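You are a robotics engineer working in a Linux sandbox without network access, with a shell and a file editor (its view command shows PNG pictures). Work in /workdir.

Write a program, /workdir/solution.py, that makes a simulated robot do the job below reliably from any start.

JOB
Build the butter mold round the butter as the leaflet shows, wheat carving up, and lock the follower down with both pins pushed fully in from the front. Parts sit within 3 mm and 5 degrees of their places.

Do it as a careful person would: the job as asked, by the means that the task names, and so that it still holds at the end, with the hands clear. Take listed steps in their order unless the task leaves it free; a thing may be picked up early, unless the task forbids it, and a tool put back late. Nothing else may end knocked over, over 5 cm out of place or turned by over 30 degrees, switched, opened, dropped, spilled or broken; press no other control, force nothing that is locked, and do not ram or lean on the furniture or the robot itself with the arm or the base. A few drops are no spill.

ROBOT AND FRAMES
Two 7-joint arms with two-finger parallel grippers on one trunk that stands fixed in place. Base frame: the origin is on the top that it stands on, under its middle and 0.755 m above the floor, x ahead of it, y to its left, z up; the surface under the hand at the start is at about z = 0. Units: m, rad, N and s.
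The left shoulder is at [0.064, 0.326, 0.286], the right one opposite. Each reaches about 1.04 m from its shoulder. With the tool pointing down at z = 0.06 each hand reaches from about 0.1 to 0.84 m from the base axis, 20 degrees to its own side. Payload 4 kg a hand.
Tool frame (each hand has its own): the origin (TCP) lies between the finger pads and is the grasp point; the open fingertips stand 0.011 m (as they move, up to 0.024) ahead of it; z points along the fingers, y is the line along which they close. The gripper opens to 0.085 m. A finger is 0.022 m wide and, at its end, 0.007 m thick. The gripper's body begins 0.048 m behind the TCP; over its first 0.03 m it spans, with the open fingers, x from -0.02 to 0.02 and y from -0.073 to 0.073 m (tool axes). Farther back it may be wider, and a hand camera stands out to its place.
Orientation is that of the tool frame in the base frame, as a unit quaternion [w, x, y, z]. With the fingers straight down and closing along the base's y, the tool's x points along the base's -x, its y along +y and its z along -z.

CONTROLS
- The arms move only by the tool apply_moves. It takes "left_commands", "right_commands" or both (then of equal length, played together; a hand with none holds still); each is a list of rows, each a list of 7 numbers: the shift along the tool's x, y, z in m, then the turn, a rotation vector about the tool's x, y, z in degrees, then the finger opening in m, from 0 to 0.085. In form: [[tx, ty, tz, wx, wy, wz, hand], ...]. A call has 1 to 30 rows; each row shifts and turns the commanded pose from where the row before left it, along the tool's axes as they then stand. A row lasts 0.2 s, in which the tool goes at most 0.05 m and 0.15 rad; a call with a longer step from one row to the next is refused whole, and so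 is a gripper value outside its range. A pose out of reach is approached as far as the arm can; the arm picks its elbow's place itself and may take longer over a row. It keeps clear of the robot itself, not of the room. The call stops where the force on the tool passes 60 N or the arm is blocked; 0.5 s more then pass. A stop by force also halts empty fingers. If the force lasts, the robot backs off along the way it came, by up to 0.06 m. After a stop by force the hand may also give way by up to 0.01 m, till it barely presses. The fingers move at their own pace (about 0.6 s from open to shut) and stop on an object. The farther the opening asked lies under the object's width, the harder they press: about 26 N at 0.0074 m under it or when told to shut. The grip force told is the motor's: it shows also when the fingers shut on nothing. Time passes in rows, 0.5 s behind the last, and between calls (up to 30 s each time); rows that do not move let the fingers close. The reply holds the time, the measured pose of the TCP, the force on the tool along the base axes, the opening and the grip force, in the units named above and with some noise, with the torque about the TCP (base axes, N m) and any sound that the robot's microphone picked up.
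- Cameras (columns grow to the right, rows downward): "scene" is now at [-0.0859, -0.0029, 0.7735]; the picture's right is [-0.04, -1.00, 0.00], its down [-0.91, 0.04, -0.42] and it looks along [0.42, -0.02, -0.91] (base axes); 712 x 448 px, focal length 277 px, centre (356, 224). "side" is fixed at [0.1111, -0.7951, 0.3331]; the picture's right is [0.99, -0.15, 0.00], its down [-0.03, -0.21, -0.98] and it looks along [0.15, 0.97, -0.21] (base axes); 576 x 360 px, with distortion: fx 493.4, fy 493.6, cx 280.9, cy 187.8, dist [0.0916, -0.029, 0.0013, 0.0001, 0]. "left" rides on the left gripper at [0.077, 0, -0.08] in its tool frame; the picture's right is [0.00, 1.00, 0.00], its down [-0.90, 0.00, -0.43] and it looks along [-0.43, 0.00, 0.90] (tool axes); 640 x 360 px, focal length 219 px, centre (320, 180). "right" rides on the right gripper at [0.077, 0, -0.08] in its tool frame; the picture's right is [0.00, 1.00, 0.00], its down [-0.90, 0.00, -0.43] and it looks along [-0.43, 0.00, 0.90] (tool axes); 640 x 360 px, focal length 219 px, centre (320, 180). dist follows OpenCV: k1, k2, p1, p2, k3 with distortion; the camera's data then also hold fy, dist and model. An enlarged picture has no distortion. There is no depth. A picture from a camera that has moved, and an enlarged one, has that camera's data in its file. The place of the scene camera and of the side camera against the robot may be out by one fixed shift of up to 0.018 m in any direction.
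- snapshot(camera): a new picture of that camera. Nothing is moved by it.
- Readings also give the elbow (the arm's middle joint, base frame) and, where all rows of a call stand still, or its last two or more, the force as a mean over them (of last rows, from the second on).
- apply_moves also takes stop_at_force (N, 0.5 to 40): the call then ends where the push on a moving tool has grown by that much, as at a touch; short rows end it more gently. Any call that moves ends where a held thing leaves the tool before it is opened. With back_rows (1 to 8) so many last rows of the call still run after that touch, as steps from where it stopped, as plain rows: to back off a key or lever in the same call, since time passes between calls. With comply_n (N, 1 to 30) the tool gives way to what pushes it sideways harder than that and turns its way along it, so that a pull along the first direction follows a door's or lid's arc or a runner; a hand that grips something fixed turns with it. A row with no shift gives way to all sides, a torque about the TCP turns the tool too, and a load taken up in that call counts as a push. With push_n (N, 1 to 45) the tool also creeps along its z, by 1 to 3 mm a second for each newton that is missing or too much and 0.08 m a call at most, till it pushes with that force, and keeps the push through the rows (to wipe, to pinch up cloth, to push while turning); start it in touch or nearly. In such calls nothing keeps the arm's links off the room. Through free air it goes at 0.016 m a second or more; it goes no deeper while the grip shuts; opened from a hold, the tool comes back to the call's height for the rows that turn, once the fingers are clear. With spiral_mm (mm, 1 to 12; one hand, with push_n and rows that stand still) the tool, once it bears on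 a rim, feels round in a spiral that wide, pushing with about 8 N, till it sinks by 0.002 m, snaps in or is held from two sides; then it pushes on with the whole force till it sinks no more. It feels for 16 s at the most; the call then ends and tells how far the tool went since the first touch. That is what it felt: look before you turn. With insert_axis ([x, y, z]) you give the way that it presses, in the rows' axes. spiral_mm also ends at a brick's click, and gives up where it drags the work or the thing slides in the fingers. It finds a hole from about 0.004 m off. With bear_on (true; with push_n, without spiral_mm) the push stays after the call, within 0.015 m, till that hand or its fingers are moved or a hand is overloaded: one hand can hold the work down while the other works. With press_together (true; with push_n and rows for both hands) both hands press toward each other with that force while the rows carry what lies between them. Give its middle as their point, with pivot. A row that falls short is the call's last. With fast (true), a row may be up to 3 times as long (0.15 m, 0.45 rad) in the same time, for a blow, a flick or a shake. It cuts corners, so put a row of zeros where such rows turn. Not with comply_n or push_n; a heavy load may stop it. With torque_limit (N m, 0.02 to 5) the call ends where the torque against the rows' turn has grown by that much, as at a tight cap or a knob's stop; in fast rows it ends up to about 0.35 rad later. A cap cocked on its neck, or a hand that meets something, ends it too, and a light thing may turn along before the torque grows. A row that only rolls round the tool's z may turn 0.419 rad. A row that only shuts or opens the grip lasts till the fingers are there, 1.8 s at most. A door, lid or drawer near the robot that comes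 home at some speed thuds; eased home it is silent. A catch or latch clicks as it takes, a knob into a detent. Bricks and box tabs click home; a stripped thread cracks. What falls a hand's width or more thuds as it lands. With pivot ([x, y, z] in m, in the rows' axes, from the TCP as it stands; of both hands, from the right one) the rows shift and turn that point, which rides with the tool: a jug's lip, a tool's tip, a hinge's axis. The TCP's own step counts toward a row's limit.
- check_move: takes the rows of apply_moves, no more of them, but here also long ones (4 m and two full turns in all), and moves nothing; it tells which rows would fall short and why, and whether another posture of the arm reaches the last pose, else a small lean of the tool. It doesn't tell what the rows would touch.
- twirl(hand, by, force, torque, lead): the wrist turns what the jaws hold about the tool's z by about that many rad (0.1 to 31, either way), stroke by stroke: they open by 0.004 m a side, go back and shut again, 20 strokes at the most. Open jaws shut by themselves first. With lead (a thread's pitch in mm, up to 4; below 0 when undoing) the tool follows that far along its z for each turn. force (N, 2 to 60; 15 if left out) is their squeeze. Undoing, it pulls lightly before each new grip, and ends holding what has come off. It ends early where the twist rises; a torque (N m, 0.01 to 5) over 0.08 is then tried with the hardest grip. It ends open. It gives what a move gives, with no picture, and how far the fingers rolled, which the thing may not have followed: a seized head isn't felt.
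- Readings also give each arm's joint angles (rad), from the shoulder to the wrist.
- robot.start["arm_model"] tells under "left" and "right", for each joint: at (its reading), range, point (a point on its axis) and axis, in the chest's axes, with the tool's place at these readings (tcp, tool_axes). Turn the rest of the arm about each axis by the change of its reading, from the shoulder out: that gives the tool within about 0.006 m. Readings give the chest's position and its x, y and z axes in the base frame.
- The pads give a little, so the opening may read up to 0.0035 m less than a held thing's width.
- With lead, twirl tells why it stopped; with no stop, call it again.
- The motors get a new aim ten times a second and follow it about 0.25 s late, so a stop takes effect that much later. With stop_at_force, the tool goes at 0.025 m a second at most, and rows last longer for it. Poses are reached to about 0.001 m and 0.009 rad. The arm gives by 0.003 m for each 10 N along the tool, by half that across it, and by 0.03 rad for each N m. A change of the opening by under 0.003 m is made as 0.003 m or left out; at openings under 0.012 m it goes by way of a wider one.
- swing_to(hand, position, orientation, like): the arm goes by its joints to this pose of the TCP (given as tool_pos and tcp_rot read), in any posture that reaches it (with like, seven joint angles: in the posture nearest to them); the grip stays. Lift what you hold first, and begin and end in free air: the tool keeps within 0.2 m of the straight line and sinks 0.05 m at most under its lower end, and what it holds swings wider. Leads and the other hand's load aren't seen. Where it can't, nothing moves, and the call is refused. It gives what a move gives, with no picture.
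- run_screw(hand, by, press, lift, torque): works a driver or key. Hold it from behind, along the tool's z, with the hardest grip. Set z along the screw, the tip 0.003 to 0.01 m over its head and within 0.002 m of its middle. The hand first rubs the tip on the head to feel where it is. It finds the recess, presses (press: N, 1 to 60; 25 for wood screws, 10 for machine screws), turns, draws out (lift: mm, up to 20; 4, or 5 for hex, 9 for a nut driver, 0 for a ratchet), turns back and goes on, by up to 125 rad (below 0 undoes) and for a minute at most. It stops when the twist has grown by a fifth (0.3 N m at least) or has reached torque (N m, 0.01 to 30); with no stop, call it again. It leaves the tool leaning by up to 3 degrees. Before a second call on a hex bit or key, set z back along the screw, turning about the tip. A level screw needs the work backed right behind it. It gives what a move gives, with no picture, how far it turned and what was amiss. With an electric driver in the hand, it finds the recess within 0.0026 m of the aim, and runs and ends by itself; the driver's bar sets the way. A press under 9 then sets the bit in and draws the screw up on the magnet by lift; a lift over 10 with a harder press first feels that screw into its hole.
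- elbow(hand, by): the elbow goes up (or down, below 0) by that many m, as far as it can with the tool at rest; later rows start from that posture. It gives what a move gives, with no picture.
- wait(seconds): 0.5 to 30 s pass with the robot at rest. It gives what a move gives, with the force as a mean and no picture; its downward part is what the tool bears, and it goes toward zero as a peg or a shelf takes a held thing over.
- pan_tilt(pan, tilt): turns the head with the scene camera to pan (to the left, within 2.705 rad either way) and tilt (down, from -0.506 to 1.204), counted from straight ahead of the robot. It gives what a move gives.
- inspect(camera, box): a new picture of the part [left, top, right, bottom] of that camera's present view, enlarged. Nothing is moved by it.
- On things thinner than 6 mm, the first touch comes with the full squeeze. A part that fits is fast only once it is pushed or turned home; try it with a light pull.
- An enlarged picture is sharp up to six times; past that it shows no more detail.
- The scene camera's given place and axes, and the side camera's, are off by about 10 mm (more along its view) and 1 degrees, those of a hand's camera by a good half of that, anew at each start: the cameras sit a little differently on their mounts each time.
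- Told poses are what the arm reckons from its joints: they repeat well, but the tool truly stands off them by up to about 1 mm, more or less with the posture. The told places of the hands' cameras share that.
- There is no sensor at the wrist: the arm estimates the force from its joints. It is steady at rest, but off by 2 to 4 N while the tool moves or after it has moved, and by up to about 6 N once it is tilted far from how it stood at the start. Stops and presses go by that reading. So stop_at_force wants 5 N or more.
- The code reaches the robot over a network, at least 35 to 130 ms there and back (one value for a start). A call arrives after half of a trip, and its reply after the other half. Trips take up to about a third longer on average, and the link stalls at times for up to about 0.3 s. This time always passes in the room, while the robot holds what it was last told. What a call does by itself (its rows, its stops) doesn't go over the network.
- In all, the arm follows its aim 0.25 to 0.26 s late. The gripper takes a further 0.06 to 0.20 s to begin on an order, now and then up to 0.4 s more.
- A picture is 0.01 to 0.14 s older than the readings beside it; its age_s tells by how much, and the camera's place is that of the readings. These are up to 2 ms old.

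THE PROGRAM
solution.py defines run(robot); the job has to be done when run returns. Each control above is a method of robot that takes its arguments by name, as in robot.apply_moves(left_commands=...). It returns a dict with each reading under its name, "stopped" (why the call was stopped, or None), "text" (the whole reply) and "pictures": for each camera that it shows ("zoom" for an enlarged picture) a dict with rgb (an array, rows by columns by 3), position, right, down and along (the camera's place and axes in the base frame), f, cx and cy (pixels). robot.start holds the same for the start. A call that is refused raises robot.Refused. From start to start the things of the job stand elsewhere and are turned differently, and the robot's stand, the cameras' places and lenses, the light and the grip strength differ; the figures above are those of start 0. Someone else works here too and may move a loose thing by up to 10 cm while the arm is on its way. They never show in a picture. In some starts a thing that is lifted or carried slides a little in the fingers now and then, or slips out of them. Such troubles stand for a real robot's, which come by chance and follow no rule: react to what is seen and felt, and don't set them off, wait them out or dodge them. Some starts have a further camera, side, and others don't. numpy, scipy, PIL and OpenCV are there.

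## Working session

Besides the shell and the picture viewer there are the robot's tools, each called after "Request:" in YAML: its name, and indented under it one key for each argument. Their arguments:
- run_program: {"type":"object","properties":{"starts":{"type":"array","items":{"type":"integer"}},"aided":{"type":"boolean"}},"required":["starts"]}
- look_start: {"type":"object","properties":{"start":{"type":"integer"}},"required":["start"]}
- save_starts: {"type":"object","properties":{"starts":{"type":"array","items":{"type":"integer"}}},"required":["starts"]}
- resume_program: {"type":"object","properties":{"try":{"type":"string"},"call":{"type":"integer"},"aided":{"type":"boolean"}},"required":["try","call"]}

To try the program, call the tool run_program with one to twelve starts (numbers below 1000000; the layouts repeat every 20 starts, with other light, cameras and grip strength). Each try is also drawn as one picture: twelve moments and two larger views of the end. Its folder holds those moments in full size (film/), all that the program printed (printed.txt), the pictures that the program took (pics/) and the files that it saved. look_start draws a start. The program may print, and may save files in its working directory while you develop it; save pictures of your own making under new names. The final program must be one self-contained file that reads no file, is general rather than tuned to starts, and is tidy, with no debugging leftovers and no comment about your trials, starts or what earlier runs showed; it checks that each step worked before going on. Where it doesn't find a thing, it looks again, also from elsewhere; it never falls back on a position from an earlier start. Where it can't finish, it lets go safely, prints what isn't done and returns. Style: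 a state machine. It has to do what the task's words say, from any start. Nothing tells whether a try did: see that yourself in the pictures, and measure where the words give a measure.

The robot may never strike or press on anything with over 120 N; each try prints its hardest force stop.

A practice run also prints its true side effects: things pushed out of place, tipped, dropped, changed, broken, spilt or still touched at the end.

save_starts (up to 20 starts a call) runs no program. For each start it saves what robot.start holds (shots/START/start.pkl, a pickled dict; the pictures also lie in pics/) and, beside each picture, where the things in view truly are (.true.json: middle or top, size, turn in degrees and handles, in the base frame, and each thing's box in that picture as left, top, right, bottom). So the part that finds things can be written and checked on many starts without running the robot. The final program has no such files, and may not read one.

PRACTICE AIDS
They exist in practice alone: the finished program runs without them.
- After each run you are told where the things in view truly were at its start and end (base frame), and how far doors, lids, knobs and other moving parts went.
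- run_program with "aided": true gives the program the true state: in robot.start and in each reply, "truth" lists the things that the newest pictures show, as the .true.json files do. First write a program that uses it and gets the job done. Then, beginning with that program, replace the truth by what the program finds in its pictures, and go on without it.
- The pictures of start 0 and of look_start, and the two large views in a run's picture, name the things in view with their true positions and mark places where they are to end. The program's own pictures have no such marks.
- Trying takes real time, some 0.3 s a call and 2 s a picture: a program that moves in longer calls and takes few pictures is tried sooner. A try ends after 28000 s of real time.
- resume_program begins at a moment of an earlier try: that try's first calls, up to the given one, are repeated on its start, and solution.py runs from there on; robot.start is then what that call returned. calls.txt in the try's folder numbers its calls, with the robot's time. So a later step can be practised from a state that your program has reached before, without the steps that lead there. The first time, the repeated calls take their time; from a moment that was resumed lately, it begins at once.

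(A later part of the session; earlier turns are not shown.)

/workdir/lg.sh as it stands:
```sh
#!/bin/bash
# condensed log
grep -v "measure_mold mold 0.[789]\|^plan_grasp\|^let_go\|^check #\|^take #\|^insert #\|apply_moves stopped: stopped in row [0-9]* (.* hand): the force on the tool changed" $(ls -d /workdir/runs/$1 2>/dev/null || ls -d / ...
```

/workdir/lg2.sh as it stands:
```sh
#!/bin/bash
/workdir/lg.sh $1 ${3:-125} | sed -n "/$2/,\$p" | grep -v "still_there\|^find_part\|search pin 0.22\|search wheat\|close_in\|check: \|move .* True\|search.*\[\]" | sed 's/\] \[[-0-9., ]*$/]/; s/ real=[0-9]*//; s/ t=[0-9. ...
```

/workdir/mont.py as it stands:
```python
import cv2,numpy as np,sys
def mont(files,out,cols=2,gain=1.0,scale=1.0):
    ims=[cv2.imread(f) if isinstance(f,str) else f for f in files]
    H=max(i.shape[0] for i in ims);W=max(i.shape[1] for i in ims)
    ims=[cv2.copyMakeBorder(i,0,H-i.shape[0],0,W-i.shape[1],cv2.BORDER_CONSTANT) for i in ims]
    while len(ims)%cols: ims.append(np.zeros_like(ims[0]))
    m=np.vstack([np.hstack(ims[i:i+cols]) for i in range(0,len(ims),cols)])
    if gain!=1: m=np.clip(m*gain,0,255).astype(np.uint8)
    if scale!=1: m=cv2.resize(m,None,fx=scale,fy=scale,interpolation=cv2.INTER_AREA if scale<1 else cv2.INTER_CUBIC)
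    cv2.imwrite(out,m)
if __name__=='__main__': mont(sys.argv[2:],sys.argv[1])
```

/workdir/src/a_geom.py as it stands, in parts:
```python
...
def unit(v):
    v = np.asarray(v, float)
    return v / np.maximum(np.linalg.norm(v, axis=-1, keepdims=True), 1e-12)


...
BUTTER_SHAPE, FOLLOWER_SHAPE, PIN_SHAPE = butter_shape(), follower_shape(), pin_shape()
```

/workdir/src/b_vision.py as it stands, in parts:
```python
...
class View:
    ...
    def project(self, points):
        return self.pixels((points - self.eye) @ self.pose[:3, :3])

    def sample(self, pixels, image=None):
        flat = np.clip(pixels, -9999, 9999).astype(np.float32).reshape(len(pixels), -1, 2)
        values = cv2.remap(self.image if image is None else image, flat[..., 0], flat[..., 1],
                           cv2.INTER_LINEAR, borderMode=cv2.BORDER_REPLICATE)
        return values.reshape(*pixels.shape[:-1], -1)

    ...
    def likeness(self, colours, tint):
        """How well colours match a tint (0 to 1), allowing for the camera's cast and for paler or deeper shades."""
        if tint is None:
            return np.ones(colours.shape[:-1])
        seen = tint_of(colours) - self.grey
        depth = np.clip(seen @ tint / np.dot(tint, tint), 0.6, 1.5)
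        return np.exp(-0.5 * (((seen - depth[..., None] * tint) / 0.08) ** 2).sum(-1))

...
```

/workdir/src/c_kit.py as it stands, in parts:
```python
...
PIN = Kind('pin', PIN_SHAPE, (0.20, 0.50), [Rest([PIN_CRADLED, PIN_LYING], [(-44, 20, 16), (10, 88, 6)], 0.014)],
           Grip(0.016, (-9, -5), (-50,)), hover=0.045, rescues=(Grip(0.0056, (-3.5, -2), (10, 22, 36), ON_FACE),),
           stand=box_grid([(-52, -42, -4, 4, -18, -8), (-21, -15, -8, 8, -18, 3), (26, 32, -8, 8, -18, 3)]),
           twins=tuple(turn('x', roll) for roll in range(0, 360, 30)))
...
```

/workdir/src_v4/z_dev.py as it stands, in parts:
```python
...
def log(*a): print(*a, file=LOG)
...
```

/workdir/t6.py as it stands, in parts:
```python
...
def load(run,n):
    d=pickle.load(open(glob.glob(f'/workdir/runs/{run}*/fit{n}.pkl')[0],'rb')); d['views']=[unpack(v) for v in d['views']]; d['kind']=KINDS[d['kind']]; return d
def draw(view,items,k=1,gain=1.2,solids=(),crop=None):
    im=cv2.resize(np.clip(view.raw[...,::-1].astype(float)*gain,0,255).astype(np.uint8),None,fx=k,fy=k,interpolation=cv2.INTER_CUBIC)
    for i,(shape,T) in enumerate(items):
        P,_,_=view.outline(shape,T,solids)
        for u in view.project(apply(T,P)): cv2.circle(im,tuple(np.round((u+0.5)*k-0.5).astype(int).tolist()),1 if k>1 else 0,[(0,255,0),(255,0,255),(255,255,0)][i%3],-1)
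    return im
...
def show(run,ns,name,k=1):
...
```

```bash
cd /workdir && ./lg.sh 044_start125 165 | sed -n '/front wall/,$p' | grep -v "still_there\|close_in\|check: \|search.*\[\]" | sed 's/ real=[0-9]*//' | head -150
```

```text
find_part #242 t=424.6 the front wall 
approach #247 t=435.0 ('right', 0, 0, 0, 1) 
 [56] approach side wall 0.84 [345.6 -236.1 12.2] [89.9 0. 0.] err [0.6 -1.1 0.2] ( -90.0 tilt 0)
 search side wall 0.03 [(0.84, 346, -236, 12), (0.65, 349, -235, 0)]
 [57] approach side wall 0.89 [0.88, 0.99] [345.5 -236.2 12.6] [89.9 0. 0.] err [0.5 -1.2 0.6] ( -90.0 tilt 0)
 move right True off [0.8 0.3 0.5] 0.2 [-0.2, -0.8, 1.0] 
 [58] take side wall 1.00 [345.7 -236.4 12.7] [89.9 0.2 0.] err [0.7 -1.3 0.7] ( -90.0 tilt 0)
carry #254 t=450.0 (0.012, 30.4)
 #256 apply_moves stopped: stopped in row 12 (right hand): the held thing left the tool; the commanded pose is now the mea
 move right False off [10.7 0.3 -0.6] 0.4 [-0.5, -0.8, 0.3] [0.234, 0.908, -1.731, 1.976, 0.902, 1.449, -0.654]
dropped #256 t=454.2 (0.0, 22.6)
 [60] check side wall 0.28 [0.22, 0.22] [181.7 -21.3 28.7] [-89.3 -1.2 -0.9] err [-0.7 35.4 -41.3] ( -90.0 tilt 90)
 [61] measure_mold mold 0.32 [215.6 -21. 37.9] [-0.1 0.1 0.] err [0.6 -1. -0.1] ( -90.0 tilt 0)
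 [62] check side wall 0.21 [0.15, 0.23] [180.9 -20.3 39.2] [-90.6 -1.4 -0.4] err [-1.8 36.6 -30.8] ( -90.0 tilt 90)
 [63] measure_mold mold 0.65 [215.7 -20.7 38.] [-0.3 0.1 0.] err [0.7 -0.7 0.] ( -90.0 tilt 0)
 search mold 0.12 [(0.65, 216, -21, 38)]
 [64] measure_mold mold 0.65 [215.7 -20.7 38.] [-0.3 0.1 0.] err [0.7 -0.7 0.] ( -90.0 tilt 0)
 [65] check side wall 0.27 [0.27, 0.21] [182.1 -22.6 28.6] [-90.3 0.6 -0.8] err [-0.4 33.1 -41.4] ( -90.0 tilt 90)
survey #269 t=468.6 
 free_fit took 14
 [66] survey side wall 0.88 [0.91, 0.95, 0.85, 0.91] [215.5 -57.4 104.3] [-90.5 0.1 89.8] err [-1.5 -1.1 0.4] ( -90.0 tilt 90)
find_part #284 t=497.7 the front wall 
approach #287 t=515.1 ('right', 38, 0) 
 [67] approach side wall 0.87 [217.4 -56.9 104.] [-90.5 0. 90.] err [0.4 -0.6 0.] ( -90.0 tilt 90)
 [68] approach side wall 0.89 [0.9, 0.95] [217.5 -56.9 104.2] [-90.4 0. 90.] err [0.5 -0.6 0.2] ( -90.0 tilt 90)
 move right True off [0.2 -0.5 0.5] 0.3 [-0.6, 0.5, 0.5] 
 [69] take side wall 0.97 [217.5 -56.6 104.2] [-90.4 -0.1 89.9] err [0.5 -0.4 0.2] ( -90.0 tilt 90)
carry #294 t=529.2 (0.0681, 30.8)
hand_over #296 t=535.0 (0.0681, 30.5)
 move left True off [-0.3 0.1 0.5] 0.3 [-0.2, 0.7, -0.3] 
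carry #307 t=552.2 (0.012, 30.4)
 [73] measure_hold side wall 0.95 [0.97, 0.95] [181. -20.9 137.6] [89.7 -0.1 -0.] err [-1.1 -1. 0.6] ( 90.0 tilt 0)
 [75] measure_hold side wall 0.96 [0.99, 0.96] [179.7 -21. 105.9] [89.7 -0.1 0.1] err [-1.3 -0.1 -0.1] ( 90.0 tilt 0)
 move left False off [-0.1 -0. 3.] 0.4 [-0.4, 1.2, 0.7] 
 [77] check side wall 0.80 [0.8, 0.8] [179.6 -21.5 30.] [90.2 -0.2 -0.1] err [-1.5 -0.6 0.] ( 90.0 tilt 0)
find_part #323 t=570.7 the follower 
approach #329 t=582.5 ('right', 0, 0, 90, 1) 
 [78] approach follower 0.82 [250.7 134.1 12.] [-0.1 0. 0.] err [0.7 -0.9 -0.] ( 0.0 tilt 0)
 search follower 0.03 [(0.81, 251, 134, 12)]
 [79] approach follower 0.76 [0.78, 0.74] [250.8 133.9 12.5] [0. 0. 0.] err [0.8 -1.1 0.5] ( 0.0 tilt 0)
 move right True off [-0.3 0.2 -0.6] 0.4 [-0.7, -0.4, 2.3] 
 [80] take follower 0.73 [250.8 133.7 12.3] [-0. 0. -0.7] err [0.8 -1. 0.3] ( 0.0 tilt 0)
carry #336 t=596.2 (0.0237, 31.2)
 [82] measure_hold follower 0.83 [0.82, 0.84] [212.9 -22.1 136.5] [-90. 0.1 -0.1] err [1. -1.2 0.5] ( 90.0 tilt 0)
 [84] measure_hold follower 0.81 [0.79, 0.84] [215. -21. 106.3] [-89.9 0.2 -0.4] err [0.2 -1.1 0.3] ( 90.0 tilt 0)
 move right True off [0.5 0.4 0.4] 0.1 [-0.8, -0.9, 1.6] 
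 [86] check follower 0.83 [0.83, 0.57] [215.9 -20.3 71.7] [-89.9 -0.1 0.1] err [-0.2 -0.2 -0.3] ( 90.0 tilt 0)
find_part #352 t=612.6 the left pin 
approach #358 t=626.2 ('left', -50, 0, 180, 0) 
 [87] approach pin 0.51 [204.8 -191.8 29.6] [-0.7 1.6 0.] err [18.8 -1.8 -0.4] ( -90.0 tilt 90)
 search pin 0.03 [(0.78, 185, -191, 31), (0.74, 178, -196, 14), (0.67, 189, -199, 2), (0.63, 200, -194, 20)]
 [88] approach pin 0.79 [0.76, 0.85] [184.6 -191.5 30.4] [-0.2 -0.2 -0.] err [-1.4 -1.5 0.4] ( -90.0 tilt 90)
 move left True off [0.3 -0.1 -0.4] 0.2 [0.6, -0.1, -0.8] 
 [89] take pin 0.81 [184.7 -191.4 30.9] [-0.3 -0.2 0.] err [-1.3 -1.4 0.9] ( -90.0 tilt 90)
carry #365 t=639.5 (0.0159, 30.0)
 [91] measure_hold pin 0.66 [0.86, 0.46] [115. 9.9 130.5] [0.5 0.1 0.] err [-1. -1.1 -1.5] ( -89.0 tilt 90)
 [92] measure_hold pin 0.66 [0.86, 0.46] [115. 9.9 130.5] [0.5 0.1 0.] err [-1. -1.1 -1.5] ( -89.0 tilt 90)
 [94] measure_hold pin 0.73 [0.88, 0.51] [114.2 8.8 86.6] [0.2 0.6 0.] err [-1.8 -1.2 -0.4] ( -90.0 tilt 90)
 [95] measure_hold pin 0.73 [0.88, 0.51] [114.2 8.8 86.6] [0.2 0.6 0.] err [-1.8 -1.2 -0.4] ( -90.0 tilt 90)
 move left True off [-0.6 -0.1 0.3] 0.3 [-0.9, 0.7, -2.3] 
 [97] check pin 0.66 [0.63, 0.69] [195.7 9. 87.1] [0.1 -1.1 0.1] err [-1.3 -2. 1.1] ( -90.0 tilt 89)
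push_pin #382 t=662.5 
 move left True off [-0.6 0.3 0.4] 0.3 [-5.6, 0.6, 0.0] 
 [99] check pin 0.66 [0.68, 0.67] [208.3 9.1 86.9] [0.1 0.1 0.1] err [-0.7 -1.9 0.9] ( -90.0 tilt 90)
find_part #392 t=679.1 the right pin 
approach #399 t=690.2 ('left', -50, 20, 180, 0) 
 [100] approach pin 0.66 [191.7 -268. 26.9] [-0.9 2.6 0.] err [5.7 -3. -3.1] ( -90.0 tilt 90)
 search pin 0.03 [(0.88, 183, -268, 28), (0.86, 182, -268, 27), (0.74, 174, -274, 9), (0.62, 158, -272, 18)]
 [101] approach pin 0.77 [0.71, 0.83] [185.5 -266.5 31.2] [-0.1 -0. 0.] err [-0.5 -1.5 1.2] ( -90.0 tilt 90)
 move left True off [0.5 0.2 0.2] 0.2 [-1.6, 0.0, -0.4] 
 [102] take pin 0.86 [186.8 -266.3 32.1] [-0.1 0.2 0.] err [0.8 -1.3 2.1] ( -90.0 tilt 90)
carry #406 t=704.2 (0.0159, 30.3)
 [103] measure_mold mold 0.00 [214.1 -21.2 38.6] [-0.1 0.1 0.1] err [-0.9 -1.2 0.6] ( -90.0 tilt 0)
 [104] measure_hold pin 0.76 [0.91, 0.61] [113.4 -52.7 131.7] [0.1 -0.2 -0.] err [-1.6 -1.7 0.7] ( -89.0 tilt 90)
 [105] measure_hold pin 0.76 [0.91, 0.61] [113.4 -52.7 131.7] [0.1 -0.2 -0.] err [-1.6 -1.7 0.7] ( -89.0 tilt 90)
 [106] measure_mold mold 0.00 [214.1 -21.2 38.6] [-0.1 0.1 0.1] err [-0.9 -1.2 0.6] ( -90.0 tilt 0)
 [107] measure_hold pin 0.72 [0.86, 0.47] [114.7 -51.6 86.7] [-0.1 1.8 -0.] err [-1.3 -1.6 -0.3] ( -90.0 tilt 91)
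 [108] measure_hold pin 0.73 [0.84, 0.47] [114.7 -51.7 86.] [-0.2 3.2 -0.] err [-1.3 -1.7 -1.] ( -90.0 tilt 91)
 move left True off [0.8 -0.2 -0.2] 0.1 [-1.8, -0.8, -0.6] 
 [110] check pin 0.04 [0.02, 0.07] [209. -53.2 86.2] [-0.2 0.1 0.1] err [56. -6.2 24.2] ( -113.0 tilt 28)
 [112] check pin 0.05 [0.02, 0.08] [208.8 -52.9 86.7] [-0.4 0.2 0.1] err [55.8 -5.9 24.7] ( -113.0 tilt 28)
 [114] check pin 0.04 [0.01, 0.08] [208.7 -53. 86.7] [-0.6 0.4 0.1] err [55.7 -6. 24.7] ( -113.0 tilt 28)
survey #431 t=742.5 
 free_fit took 9
 [115] survey pin 0.42 [0.45, 0.36, 0.27, 0.35] [186.7 8.9 87.9] [0.8 -3.7 0.] err [-7.3 -1.1 1.9] ( -89.0 tilt 89)
find_part #447 t=772.4 the right pin 
 swing left [1.765, -0.243, 2.562, 1.686, -0.227, 1.689, -0.698] -> [-0.565, 0.223, 0.372, 1.679, -0.368, 1.745, -0.52]
 search pin 0.22 [(0.66, 178, -51, 7)]
 search pin 0.22 [(0.52, 127, -88, 6)]
 search pin 0.22 [(0.72, 113, -18, 5), (0.6, 111, 8, 6), (0.5, 109, -33, 6)]
 search pin 0.22 [(0.56, 46, 63, 17), (0.56, 80, 53, 44)]
 search pin 0.22 [(0.66, 126, 106, 5), (0.59, 122, 117, 6), (0.55, 133, 103, 18), (0.55, 137, 91, 18)]
 move right False off [-0.3 12.1 -0.4] 1.7 [-1.9, -0.4, 0.8] [-3.061, -0.634, -1.543, 1.676, -0.576, 2.053, 0.112]
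 swing right [-3.061, -0.634, -1.543, 1.676, -0.576, 2.053, 0.112] -> [-0.641, 0.218, 0.288, 1.686, -0.36, 1.726, -0.536]
survey #472 t=980.6 
 move right False off [-1.9 0.4 1.1] 0.1 [-1.1, -0.9, 1.7] [0.733, 0.805, -1.073, 1.422, 0.71, 1.33, 1.728]
 free_fit took 9
 [116] survey pin 0.26 [0.36, 0.27, 0.14, 0.14] [250.3 14.3 101.6] [-86.9 4.8 0.] err [56.3 4.3 15.6] ( -89.0 tilt 89)
find_part #486 t=1001.5 the right pin 
 search pin 0.22 [(0.52, 172, -25, 56)]
survey #488 t=1015.4 
 search pin 0.12 [(0.95, 190, 65, 5)]
 free_fit took 10
 [117] survey pin 0.27 [0.16, 0.22, 0.45, 0.19] [165. -5.7 114.1] [-34. -48.9 0.] err [-29. -15.7 28.1] ( -89.0 tilt 89)
find_part #501 t=1061.8 the right pin 
 swing left [1.335, -0.454, 1.836, 1.7, -0.044, 1.62, -1.038] -> [-0.578, 0.222, 0.349, 1.677, -0.363, 1.742, -0.532]
 search pin 0.22 [(0.65, 114, -18, 5), (0.63, 118, -7, 7)]
 search pin 0.22 [(0.67, 136, 55, 6), (0.66, 61, 73, 18), (0.5, 80, 53, 44)]
 search pin 0.22 [(0.61, 127, 88, 7), (0.58, 121, 118, 6), (0.58, 137, 93, 18), (0.56, 132, 104, 18)]
 search pin 0.22 [(0.72, 136, -43, 7), (0.6, 132, -28, 6)]
survey #525 t=1270.7 
 free_fit took 11
 [118] survey pin 0.26 [0.19, 0.15, 0.67, 0.11] [172.4 0.2 112.4] [-15.7 -42. -0.] err [-21.6 -9.8 26.4] ( -89.0 tilt 89)
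find_part #538 t=1290.9 the right pin 
 search pin 0.22 [(0.73, 127, -88, 7), (0.58, 126, -66, 6)]
 search pin 0.22 [(0.65, 115, -7, 5), (0.64, 113, -19, 5)]
 move left False off [-1.8 1.1 -0.5] 0.3 [0.3, 0.7, -1.5] [-0.026, 0.342, 1.145, 1.7, -0.471, 1.855, -0.271]
 search pin 0.22 [(0.68, 137, 92, 18), (0.66, 128, 98, 7), (0.65, 126, 87, 6), (0.65, 154, 75, 45)]
 search pin 0.22 [(0.7, 136, -43, 8), (0.69, 134, -55, 7)]
 move right False off [-2.3 -1.2 -1.7] 0.5 [0.4, 0.0, 0.9] [-0.129, 0.3, 0.991, 1.709, -0.447, 1.812, -0.326]
survey #561 t=1498.8 
 free_fit took 9
 [119] survey pin 0.22 [0.2, 0.0, 0.33, 0.14] [152.5 15.1 93.1] [32. -29.8 -0.] err [-41.5 5.1 7.1] ( -89.0 tilt 89)
find_part #574 t=1518.5 the right pin 
 swing right [1.297, -0.651, 1.564, 1.703, 0.112, 1.618, -1.295] -> [-0.576, 0.227, 0.368, 1.684, -0.368, 1.74, -0.515]
 search pin 0.22 [(0.57, 178, -51, 7)]
 search pin 0.22 [(0.69, 127, -90, 8), (0.61, 130, -78, 8), (0.57, 126, -66, 7)]
 search pin 0.22 [(0.69, 115, -8, 6), (0.67, 113, -20, 5)]
 search pin 0.22 [(0.67, 134, 49, 7)]
 search pin 0.22 [(0.74, 135, 96, 18), (0.73, 141, 85, 28), (0.72, 131, 99, 16), (0.68, 131, 106, 19)]
 search pin 0.22 [(0.69, 136, -43, 7), (0.54, 134, -30, 6)]
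survey #598 t=1725.1 
 free_fit took 9
 [120] survey pin 0.23 [0.19, 0.29, 0.33, 0.17] [181.7 -64.2 102.4] [-87.3 3.9 -0.] err [28.7 -17.2 40.4] ( -113.0 tilt 28)
find_part #611 t=1745.2 the right pin 
 swing left [1.3, -0.689, 1.508, 1.7, 0.141, 1.627, -1.358] -> [-0.579, 0.22, 0.353, 1.681, -0.367, 1.742, -0.527]
 search pin 0.22 [(0.6, 178, -51, 7)]
 search pin 0.22 [(0.67, 127, -91, 8), (0.55, 129, -79, 7)]
 search pin 0.22 [(0.67, 113, -19, 6), (0.59, 111, 8, 6)]
 search pin 0.22 [(0.53, 80, 52, 44), (0.52, 135, 53, 6), (0.5, 115, 101, 7)]
 search pin 0.22 [(0.76, 126, 88, 7), (0.57, 132, 105, 19), (0.56, 136, 93, 17), (0.54, 121, 120, 6)]
 search pin 0.22 [(0.54, 132, -29, 5)]
survey #635 t=1957.6 
 free_fit took 12
 [121] survey pin 0.31 [0.34, 0.34, 0.31, 0.24] [188. 8.2 90.9] [-177.5 0.6 0.] err [-6. -1.8 4.9] ( -89.0 tilt 89)
find_part #648 t=1977.3 the right pin 
 search pin 0.22 [(0.51, 177, -50, 7)]
 search pin 0.22 [(0.74, 128, -88, 7), (0.69, 126, -65, 7)]
 search pin 0.22 [(0.52, 114, -19, 6)]
 search pin 0.22 [(0.6, 136, 58, 6), (0.56, 81, 53, 44), (0.52, 135, 80, 17)]
```

View /workdir/runs/044_start125/film.png

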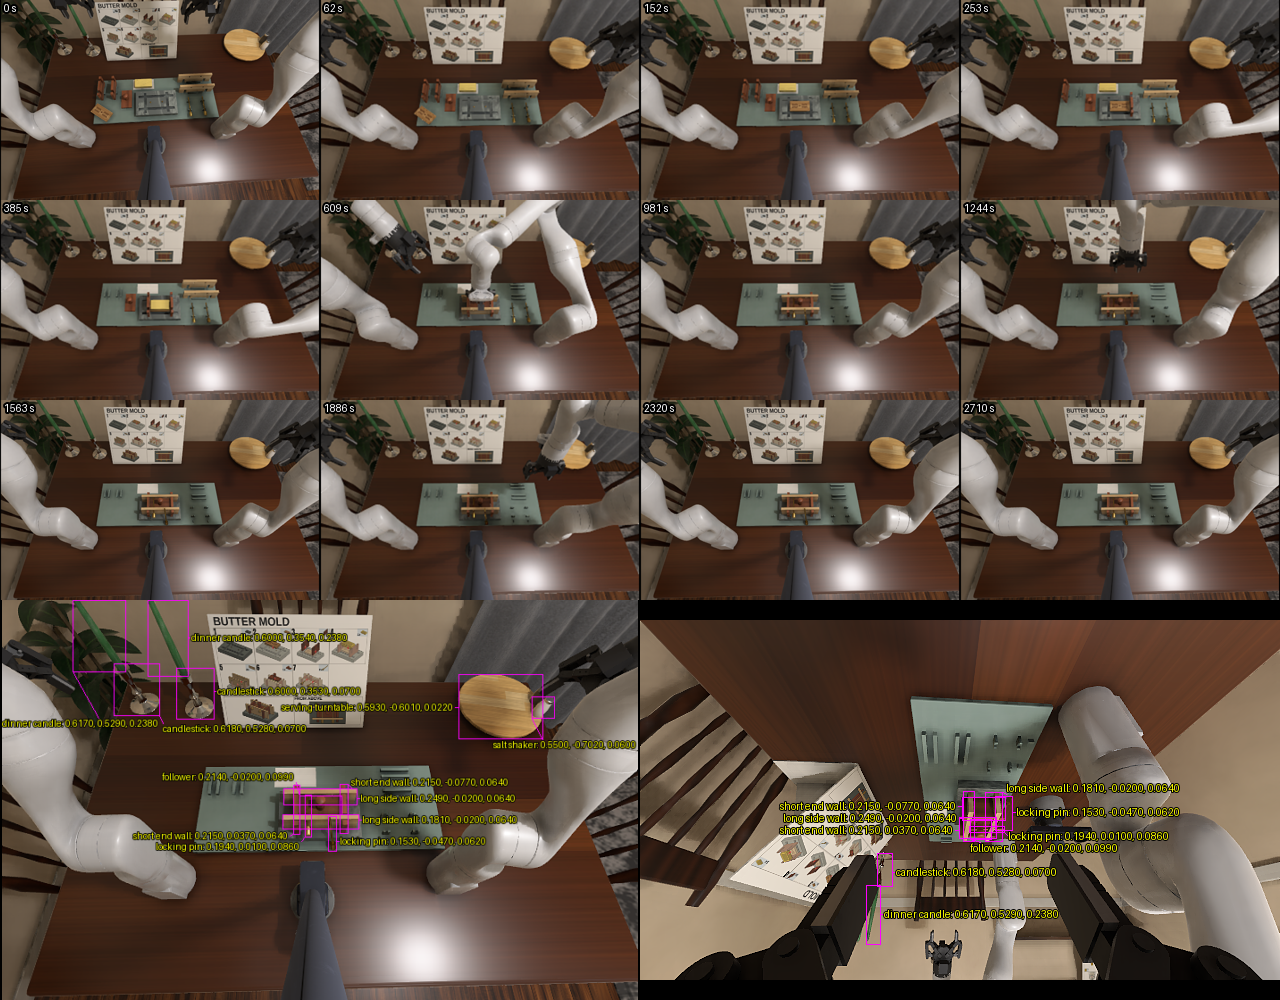

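```bash
cd /workdir && python3 -c "
from t6 import *
show('044_start125',[104,108,110],'a')
"; sed -n '/carry #406/,/survey #431/p' runs/044_start125/log.txt | cut -c1-220; sed -n '404,420p' runs/044_start125/calls.txt | cut -c1-200
```

```text
carry #406 t=704.2 real=658    (0.0159, 30.3)
insert #410 t=712.0 real=665    (0.0159, 31.1)
    [103] measure_mold mold 0.00  [214.1 -21.2  38.6] [-0.1  0.1  0.1] err [-0.9 -1.2  0.6] (true yaw -90.0 tilt 0)
    search mold 0.12 []
    [104] measure_hold pin 0.76 [0.91, 0.61] [113.4 -52.7 131.7] [ 0.1 -0.2 -0. ] err [-1.6 -1.7  0.7] (true yaw -89.0 tilt 90)
    [105] measure_hold pin 0.76 [0.91, 0.61] [113.4 -52.7 131.7] [ 0.1 -0.2 -0. ] err [-1.6 -1.7  0.7] (true yaw -89.0 tilt 90)
    [106] measure_mold mold 0.00  [214.1 -21.2  38.6] [-0.1  0.1  0.1] err [-0.9 -1.2  0.6] (true yaw -90.0 tilt 0)
    search mold 0.12 []
    [107] measure_hold pin 0.72 [0.86, 0.47] [114.7 -51.6  86.7] [-0.1  1.8 -0. ] err [-1.3 -1.6 -0.3] (true yaw -90.0 tilt 91)
    [108] measure_hold pin 0.73 [0.84, 0.47] [114.7 -51.7  86. ] [-0.2  3.2 -0. ] err [-1.3 -1.7 -1. ] (true yaw -90.0 tilt 91)
    move left True off [ 0.8 -0.2 -0.2] 0.1 [-1.8, -0.8, -0.6] 
let_go #416 t=724.0 real=685    
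check #419 t=727.8 real=688    
    [109] measure_mold mold 0.94  [213.8 -21.7  38.3] [-0.1  0.1  0.1] err [-1.3 -1.6  0.3] (true yaw -90.0 tilt 0)
    [110] check pin 0.04 [0.02, 0.07] [209.  -53.2  86.2] [-0.2  0.1  0.1] err [56.  -6.2 24.2] (true yaw -113.0 tilt 28)
    [111] measure_mold mold 0.91  [213.7 -21.5  38.4] [-0.2  0.1  0.1] err [-1.4 -1.5  0.4] (true yaw -90.0 tilt 0)
    [112] check pin 0.05 [0.02, 0.08] [208.8 -52.9  86.7] [-0.4  0.2  0.1] err [55.8 -5.9 24.7] (true yaw -113.0 tilt 28)
    [113] measure_mold mold 0.90  [213.6 -21.6  38.4] [-0.1  0.   0.1] err [-1.4 -1.6  0.4] (true yaw -90.0 tilt 0)
    [114] check pin 0.04 [0.01, 0.08] [208.7 -53.   86.7] [-0.6  0.4  0.1] err [55.7 -6.  24.7] (true yaw -113.0 tilt 28)
survey #431 t=742.5 real=701    
404 702.9 s apply_moves
405 703.0 s snapshot
406 704.2 s apply_moves
407 705.4 s apply_moves
408 709.8 s apply_moves
409 709.9 s check_move
410 712.0 s apply_moves
411 712.1 s snapshot
412 714.7 s inspect
413 716.9 s apply_moves
414 717.0 s snapshot
415 719.5 s inspect
416 724.0 s apply_moves
417 725.0 s apply_moves
418 726.4 s apply_moves
419 727.8 s apply_moves
420 727.8 s check_move
```

View /workdir/v/a.png

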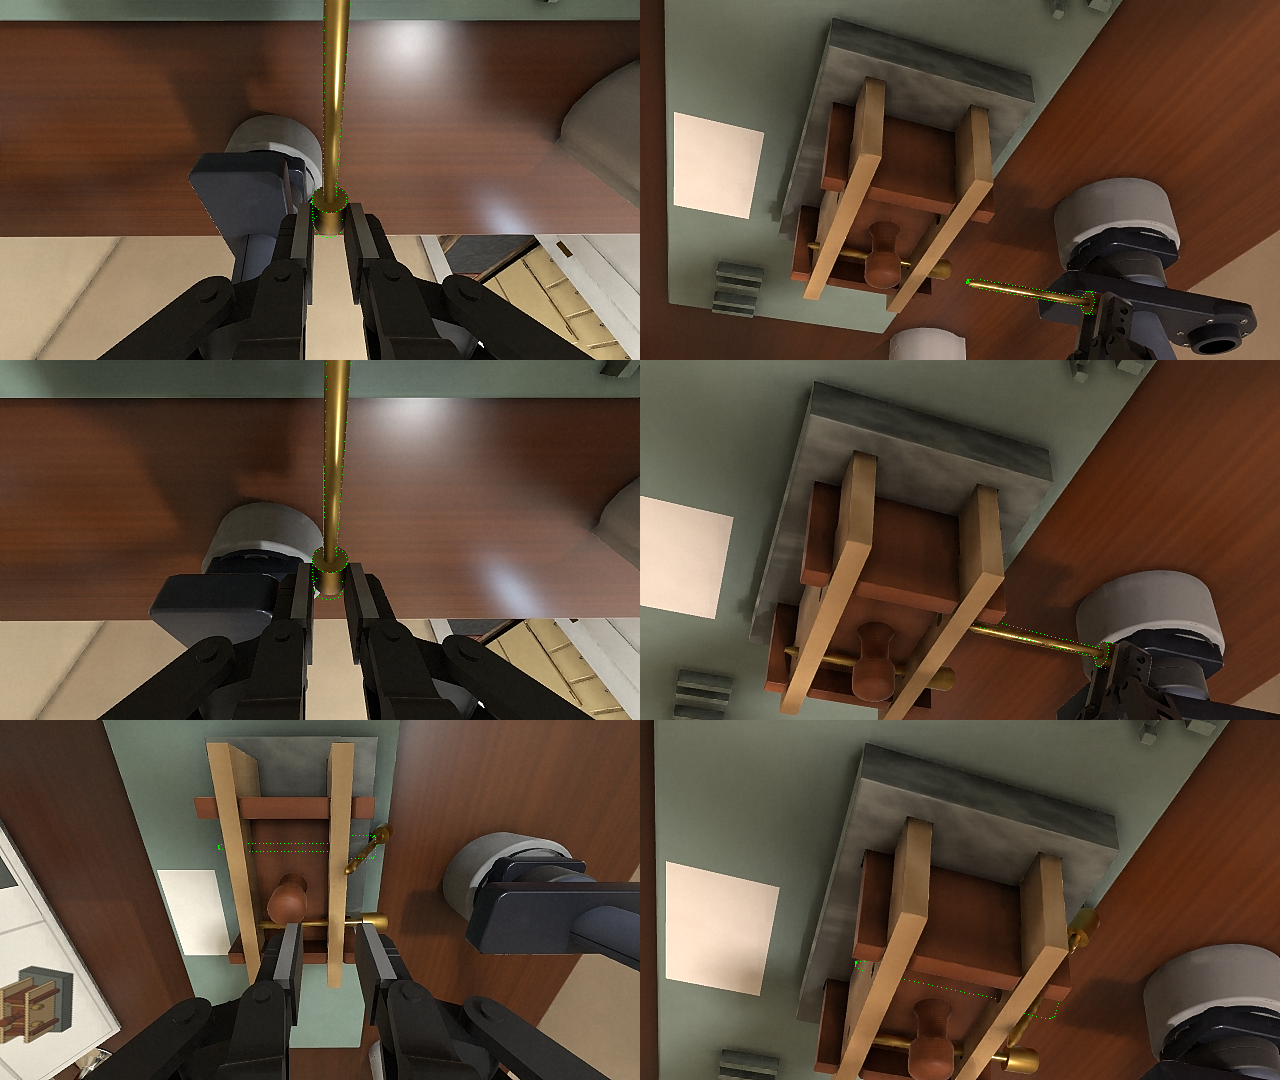

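```bash
cd /workdir && python3 -c "
from t6 import *
ims=[]
for run,n in (('044_start125',108),('044_start125',104),('044_start125',95),('044_start125',92)):
    d=load(run,n); v=d['views'][1]; k=4
    c=v.project(d['pose'][:3,3]); im=draw(v,[(PIN_SHAPE,d['pose'])],k,solids=d['solids'])
    x,y=(c*k).astype(int); im=np.pad(im,((400,400),(400,400),(0,0))); ims.append(im[y+400-130:y+400+130,x+400-330:x+400+330])
cv2.imwrite('v/a.png',np.vstack([np.hstack(ims[:2]),np.hstack(ims[2:])]))
"; grep -h "measure_hold pin" runs/04[34]_*/log.txt | awk '{print $4,$5,$6}' | tr '\n' ';' | cut -c1-2500
```

```text
0.52 [0.56, 0.47];0.52 [0.56, 0.47];0.53 [0.51, 0.56];0.53 [0.51, 0.56];0.50 [0.64, 0.38];0.50 [0.64, 0.38];0.78 [0.88, 0.65];0.83 [0.84, 0.81];0.72 [0.77, 0.68];0.72 [0.77, 0.68];0.73 [0.79, 0.59];0.73 [0.79, 0.59];0.78 [0.86, 0.64];0.78 [0.86, 0.64];0.76 [0.85, 0.56];0.76 [0.85, 0.56];0.66 [0.86, 0.46];0.66 [0.86, 0.46];0.73 [0.88, 0.51];0.73 [0.88, 0.51];0.76 [0.91, 0.61];0.76 [0.91, 0.61];0.72 [0.86, 0.47];0.73 [0.84, 0.47];0.64 [0.79, 0.45];0.66 [0.72, 0.52];0.70 [0.71, 0.59];0.70 [0.71, 0.59];0.65 [0.77, 0.45];0.65 [0.77, 0.45];0.61 [0.77, 0.38];0.61 [0.77, 0.38];0.67 [0.74, 0.61];0.67 [0.74, 0.61];0.62 [0.68, 0.56];0.62 [0.68, 0.56];0.58 [0.77, 0.41];0.58 [0.77, 0.41];0.61 [0.77, 0.45];0.68 [0.76, 0.57];0.74 [0.71, 0.73];0.74 [0.71, 0.73];0.66 [0.7, 0.54];0.66 [0.7, 0.54];0.74 [0.76, 0.59];0.74 [0.76, 0.59];0.66 [0.74, 0.46];0.66 [0.74, 0.46];0.65 [0.74, 0.5];0.65 [0.74, 0.5];0.66 [0.71, 0.5];0.66 [0.71, 0.5];0.71 [0.75, 0.66];0.71 [0.75, 0.66];0.62 [0.74, 0.44];0.62 [0.74, 0.44];0.76 [0.79, 0.7];0.76 [0.79, 0.7];
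```

View /workdir/v/a.png

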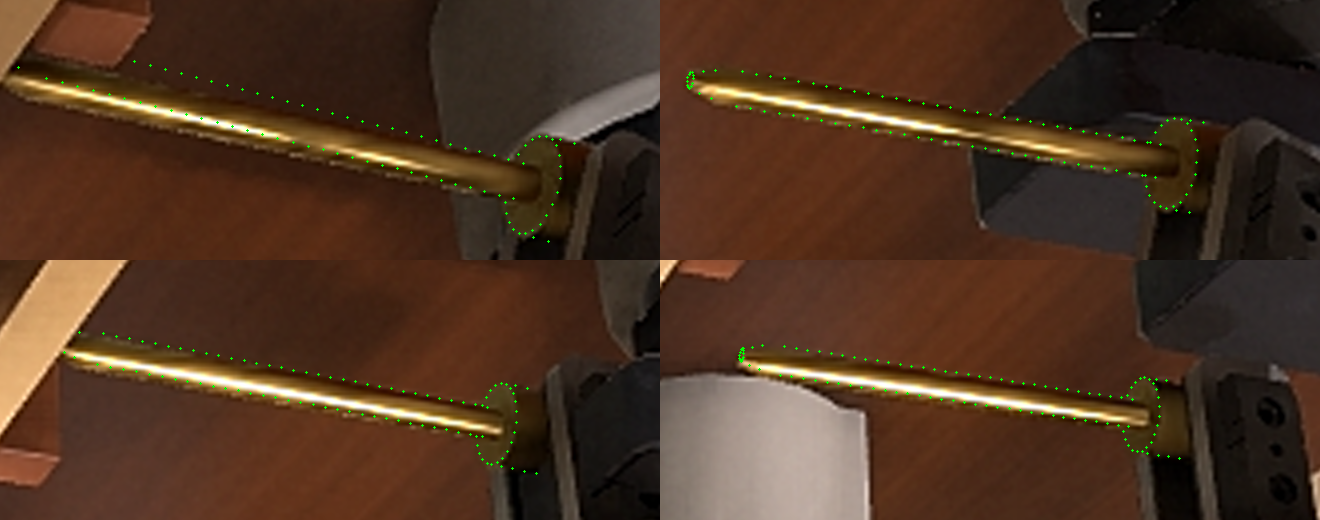

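```bash
cd /workdir && cat > t32.py <<'E'
from t6 import *
import re
cases=[]
for run in sorted(glob.glob('runs/0[34][0-9]_*')):
    L=[l for l in open(run+'/log.txt') if re.match(r'\s+\[(\d+)\] measure_hold pin',l)]
    for l in L:
        cases.append((run[5:],int(re.match(r'\s+\[(\d+)\]',l)[1])))
def uniq():
    out=[];last=None
    for c in cases:
        d=load(*c)
        key=d['views'][0].raw.sum()
        if key!=last: out.append((c,d))
        last=key
    return out
if __name__=='__main__':
    U=uniq(); print(len(cases),len(U))
    rows=[]
    for c,d in U[::3][:40]:
        row=[]
        for v in d['views']:
            T=d['pose']; ax=T[:3,0]; side=unit(np.cross(ax,T[:3,3]-v.eye))
            P=T[:3,3]+np.linspace(-0.06,0.06,160)[None,:,None]*ax+np.linspace(-0.011,0.011,44)[:,None,None]*side
            im=v.sample(v.project(P),v.raw.astype(np.float32))
            for y in (16,27): im[y,::8]=(0,255,0)
            row.append(im)
        while len(row)<2: row.append(np.zeros((44,160,3)))
        rows.append(np.hstack(row))
    while len(rows)%2: rows.append(rows[0]*0)
    h=len(rows)//2
    im=np.hstack([np.vstack(rows[:h]),np.vstack(rows[h:])])
    cv2.imwrite('v/a.png',cv2.resize(np.clip(im[...,::-1]*1.2,0,255).astype(np.uint8),None,fx=2,fy=2))
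E
python3 t32.py
```

```text
94 49
```

View /workdir/v/a.png

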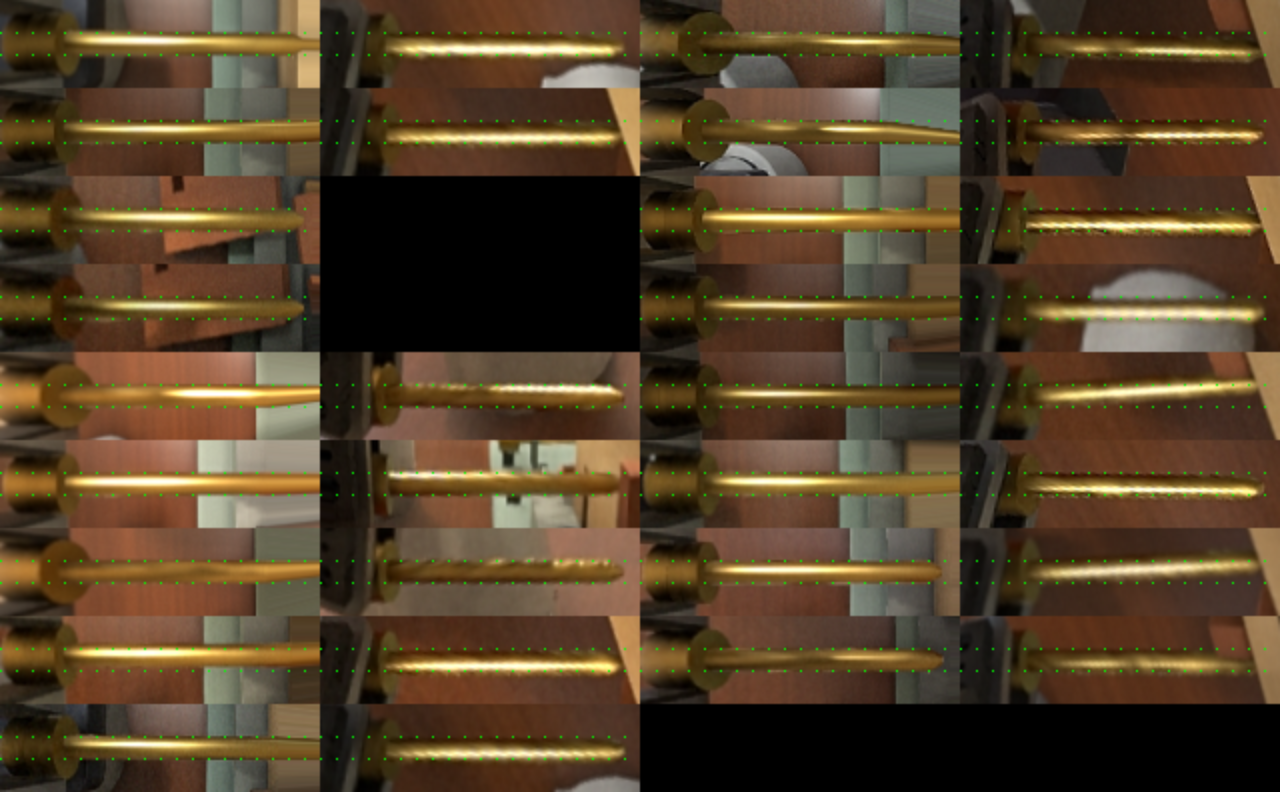

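```bash
cd /workdir && cat > t33.py <<'E'
from t32 import *
U=uniq(); rows=[]
def chans(v):
    I=v.image*np.exp([-v.grey[0],0,v.grey[1]]).astype(np.float32)
    R,G,B=np.moveaxis(I,-1,0)
    a=np.clip((G-B)/(0.1+np.minimum(G,0.3))/0.45,0,1)
    b=np.clip((1.25*G-0.35*R-0.9*B)/(0.05+np.minimum(G,0.25))/0.35,0,1)
    return [v.image,np.dstack([a]*3),np.dstack([b]*3),np.dstack([v.likeness(v.image,PIN.tint).astype(np.float32)]*3)]
for c,d in U[::2]:
    if len(d['views'])<2: continue
    v=d['views'][1]; T=d['pose']; ax=T[:3,0]; side=unit(np.cross(ax,T[:3,3]-v.eye))
    P=T[:3,3]+np.linspace(-0.06,0.06,160)[None,:,None]*ax+np.linspace(-0.008,0.008,24)[:,None,None]*side
    row=[]
    for I in chans(v):
        im=v.sample(v.project(P),I.astype(np.float32))*230
        for y in (7,16): im[y,::8]=(0,255,0)
        row.append(im)
    rows.append(np.hstack(row))
cv2.imwrite('v/a.png',cv2.resize(np.clip(np.vstack(rows)[...,::-1],0,255).astype(np.uint8),None,fx=2,fy=2))
E
python3 t33.py
```

```text
(no output)
```

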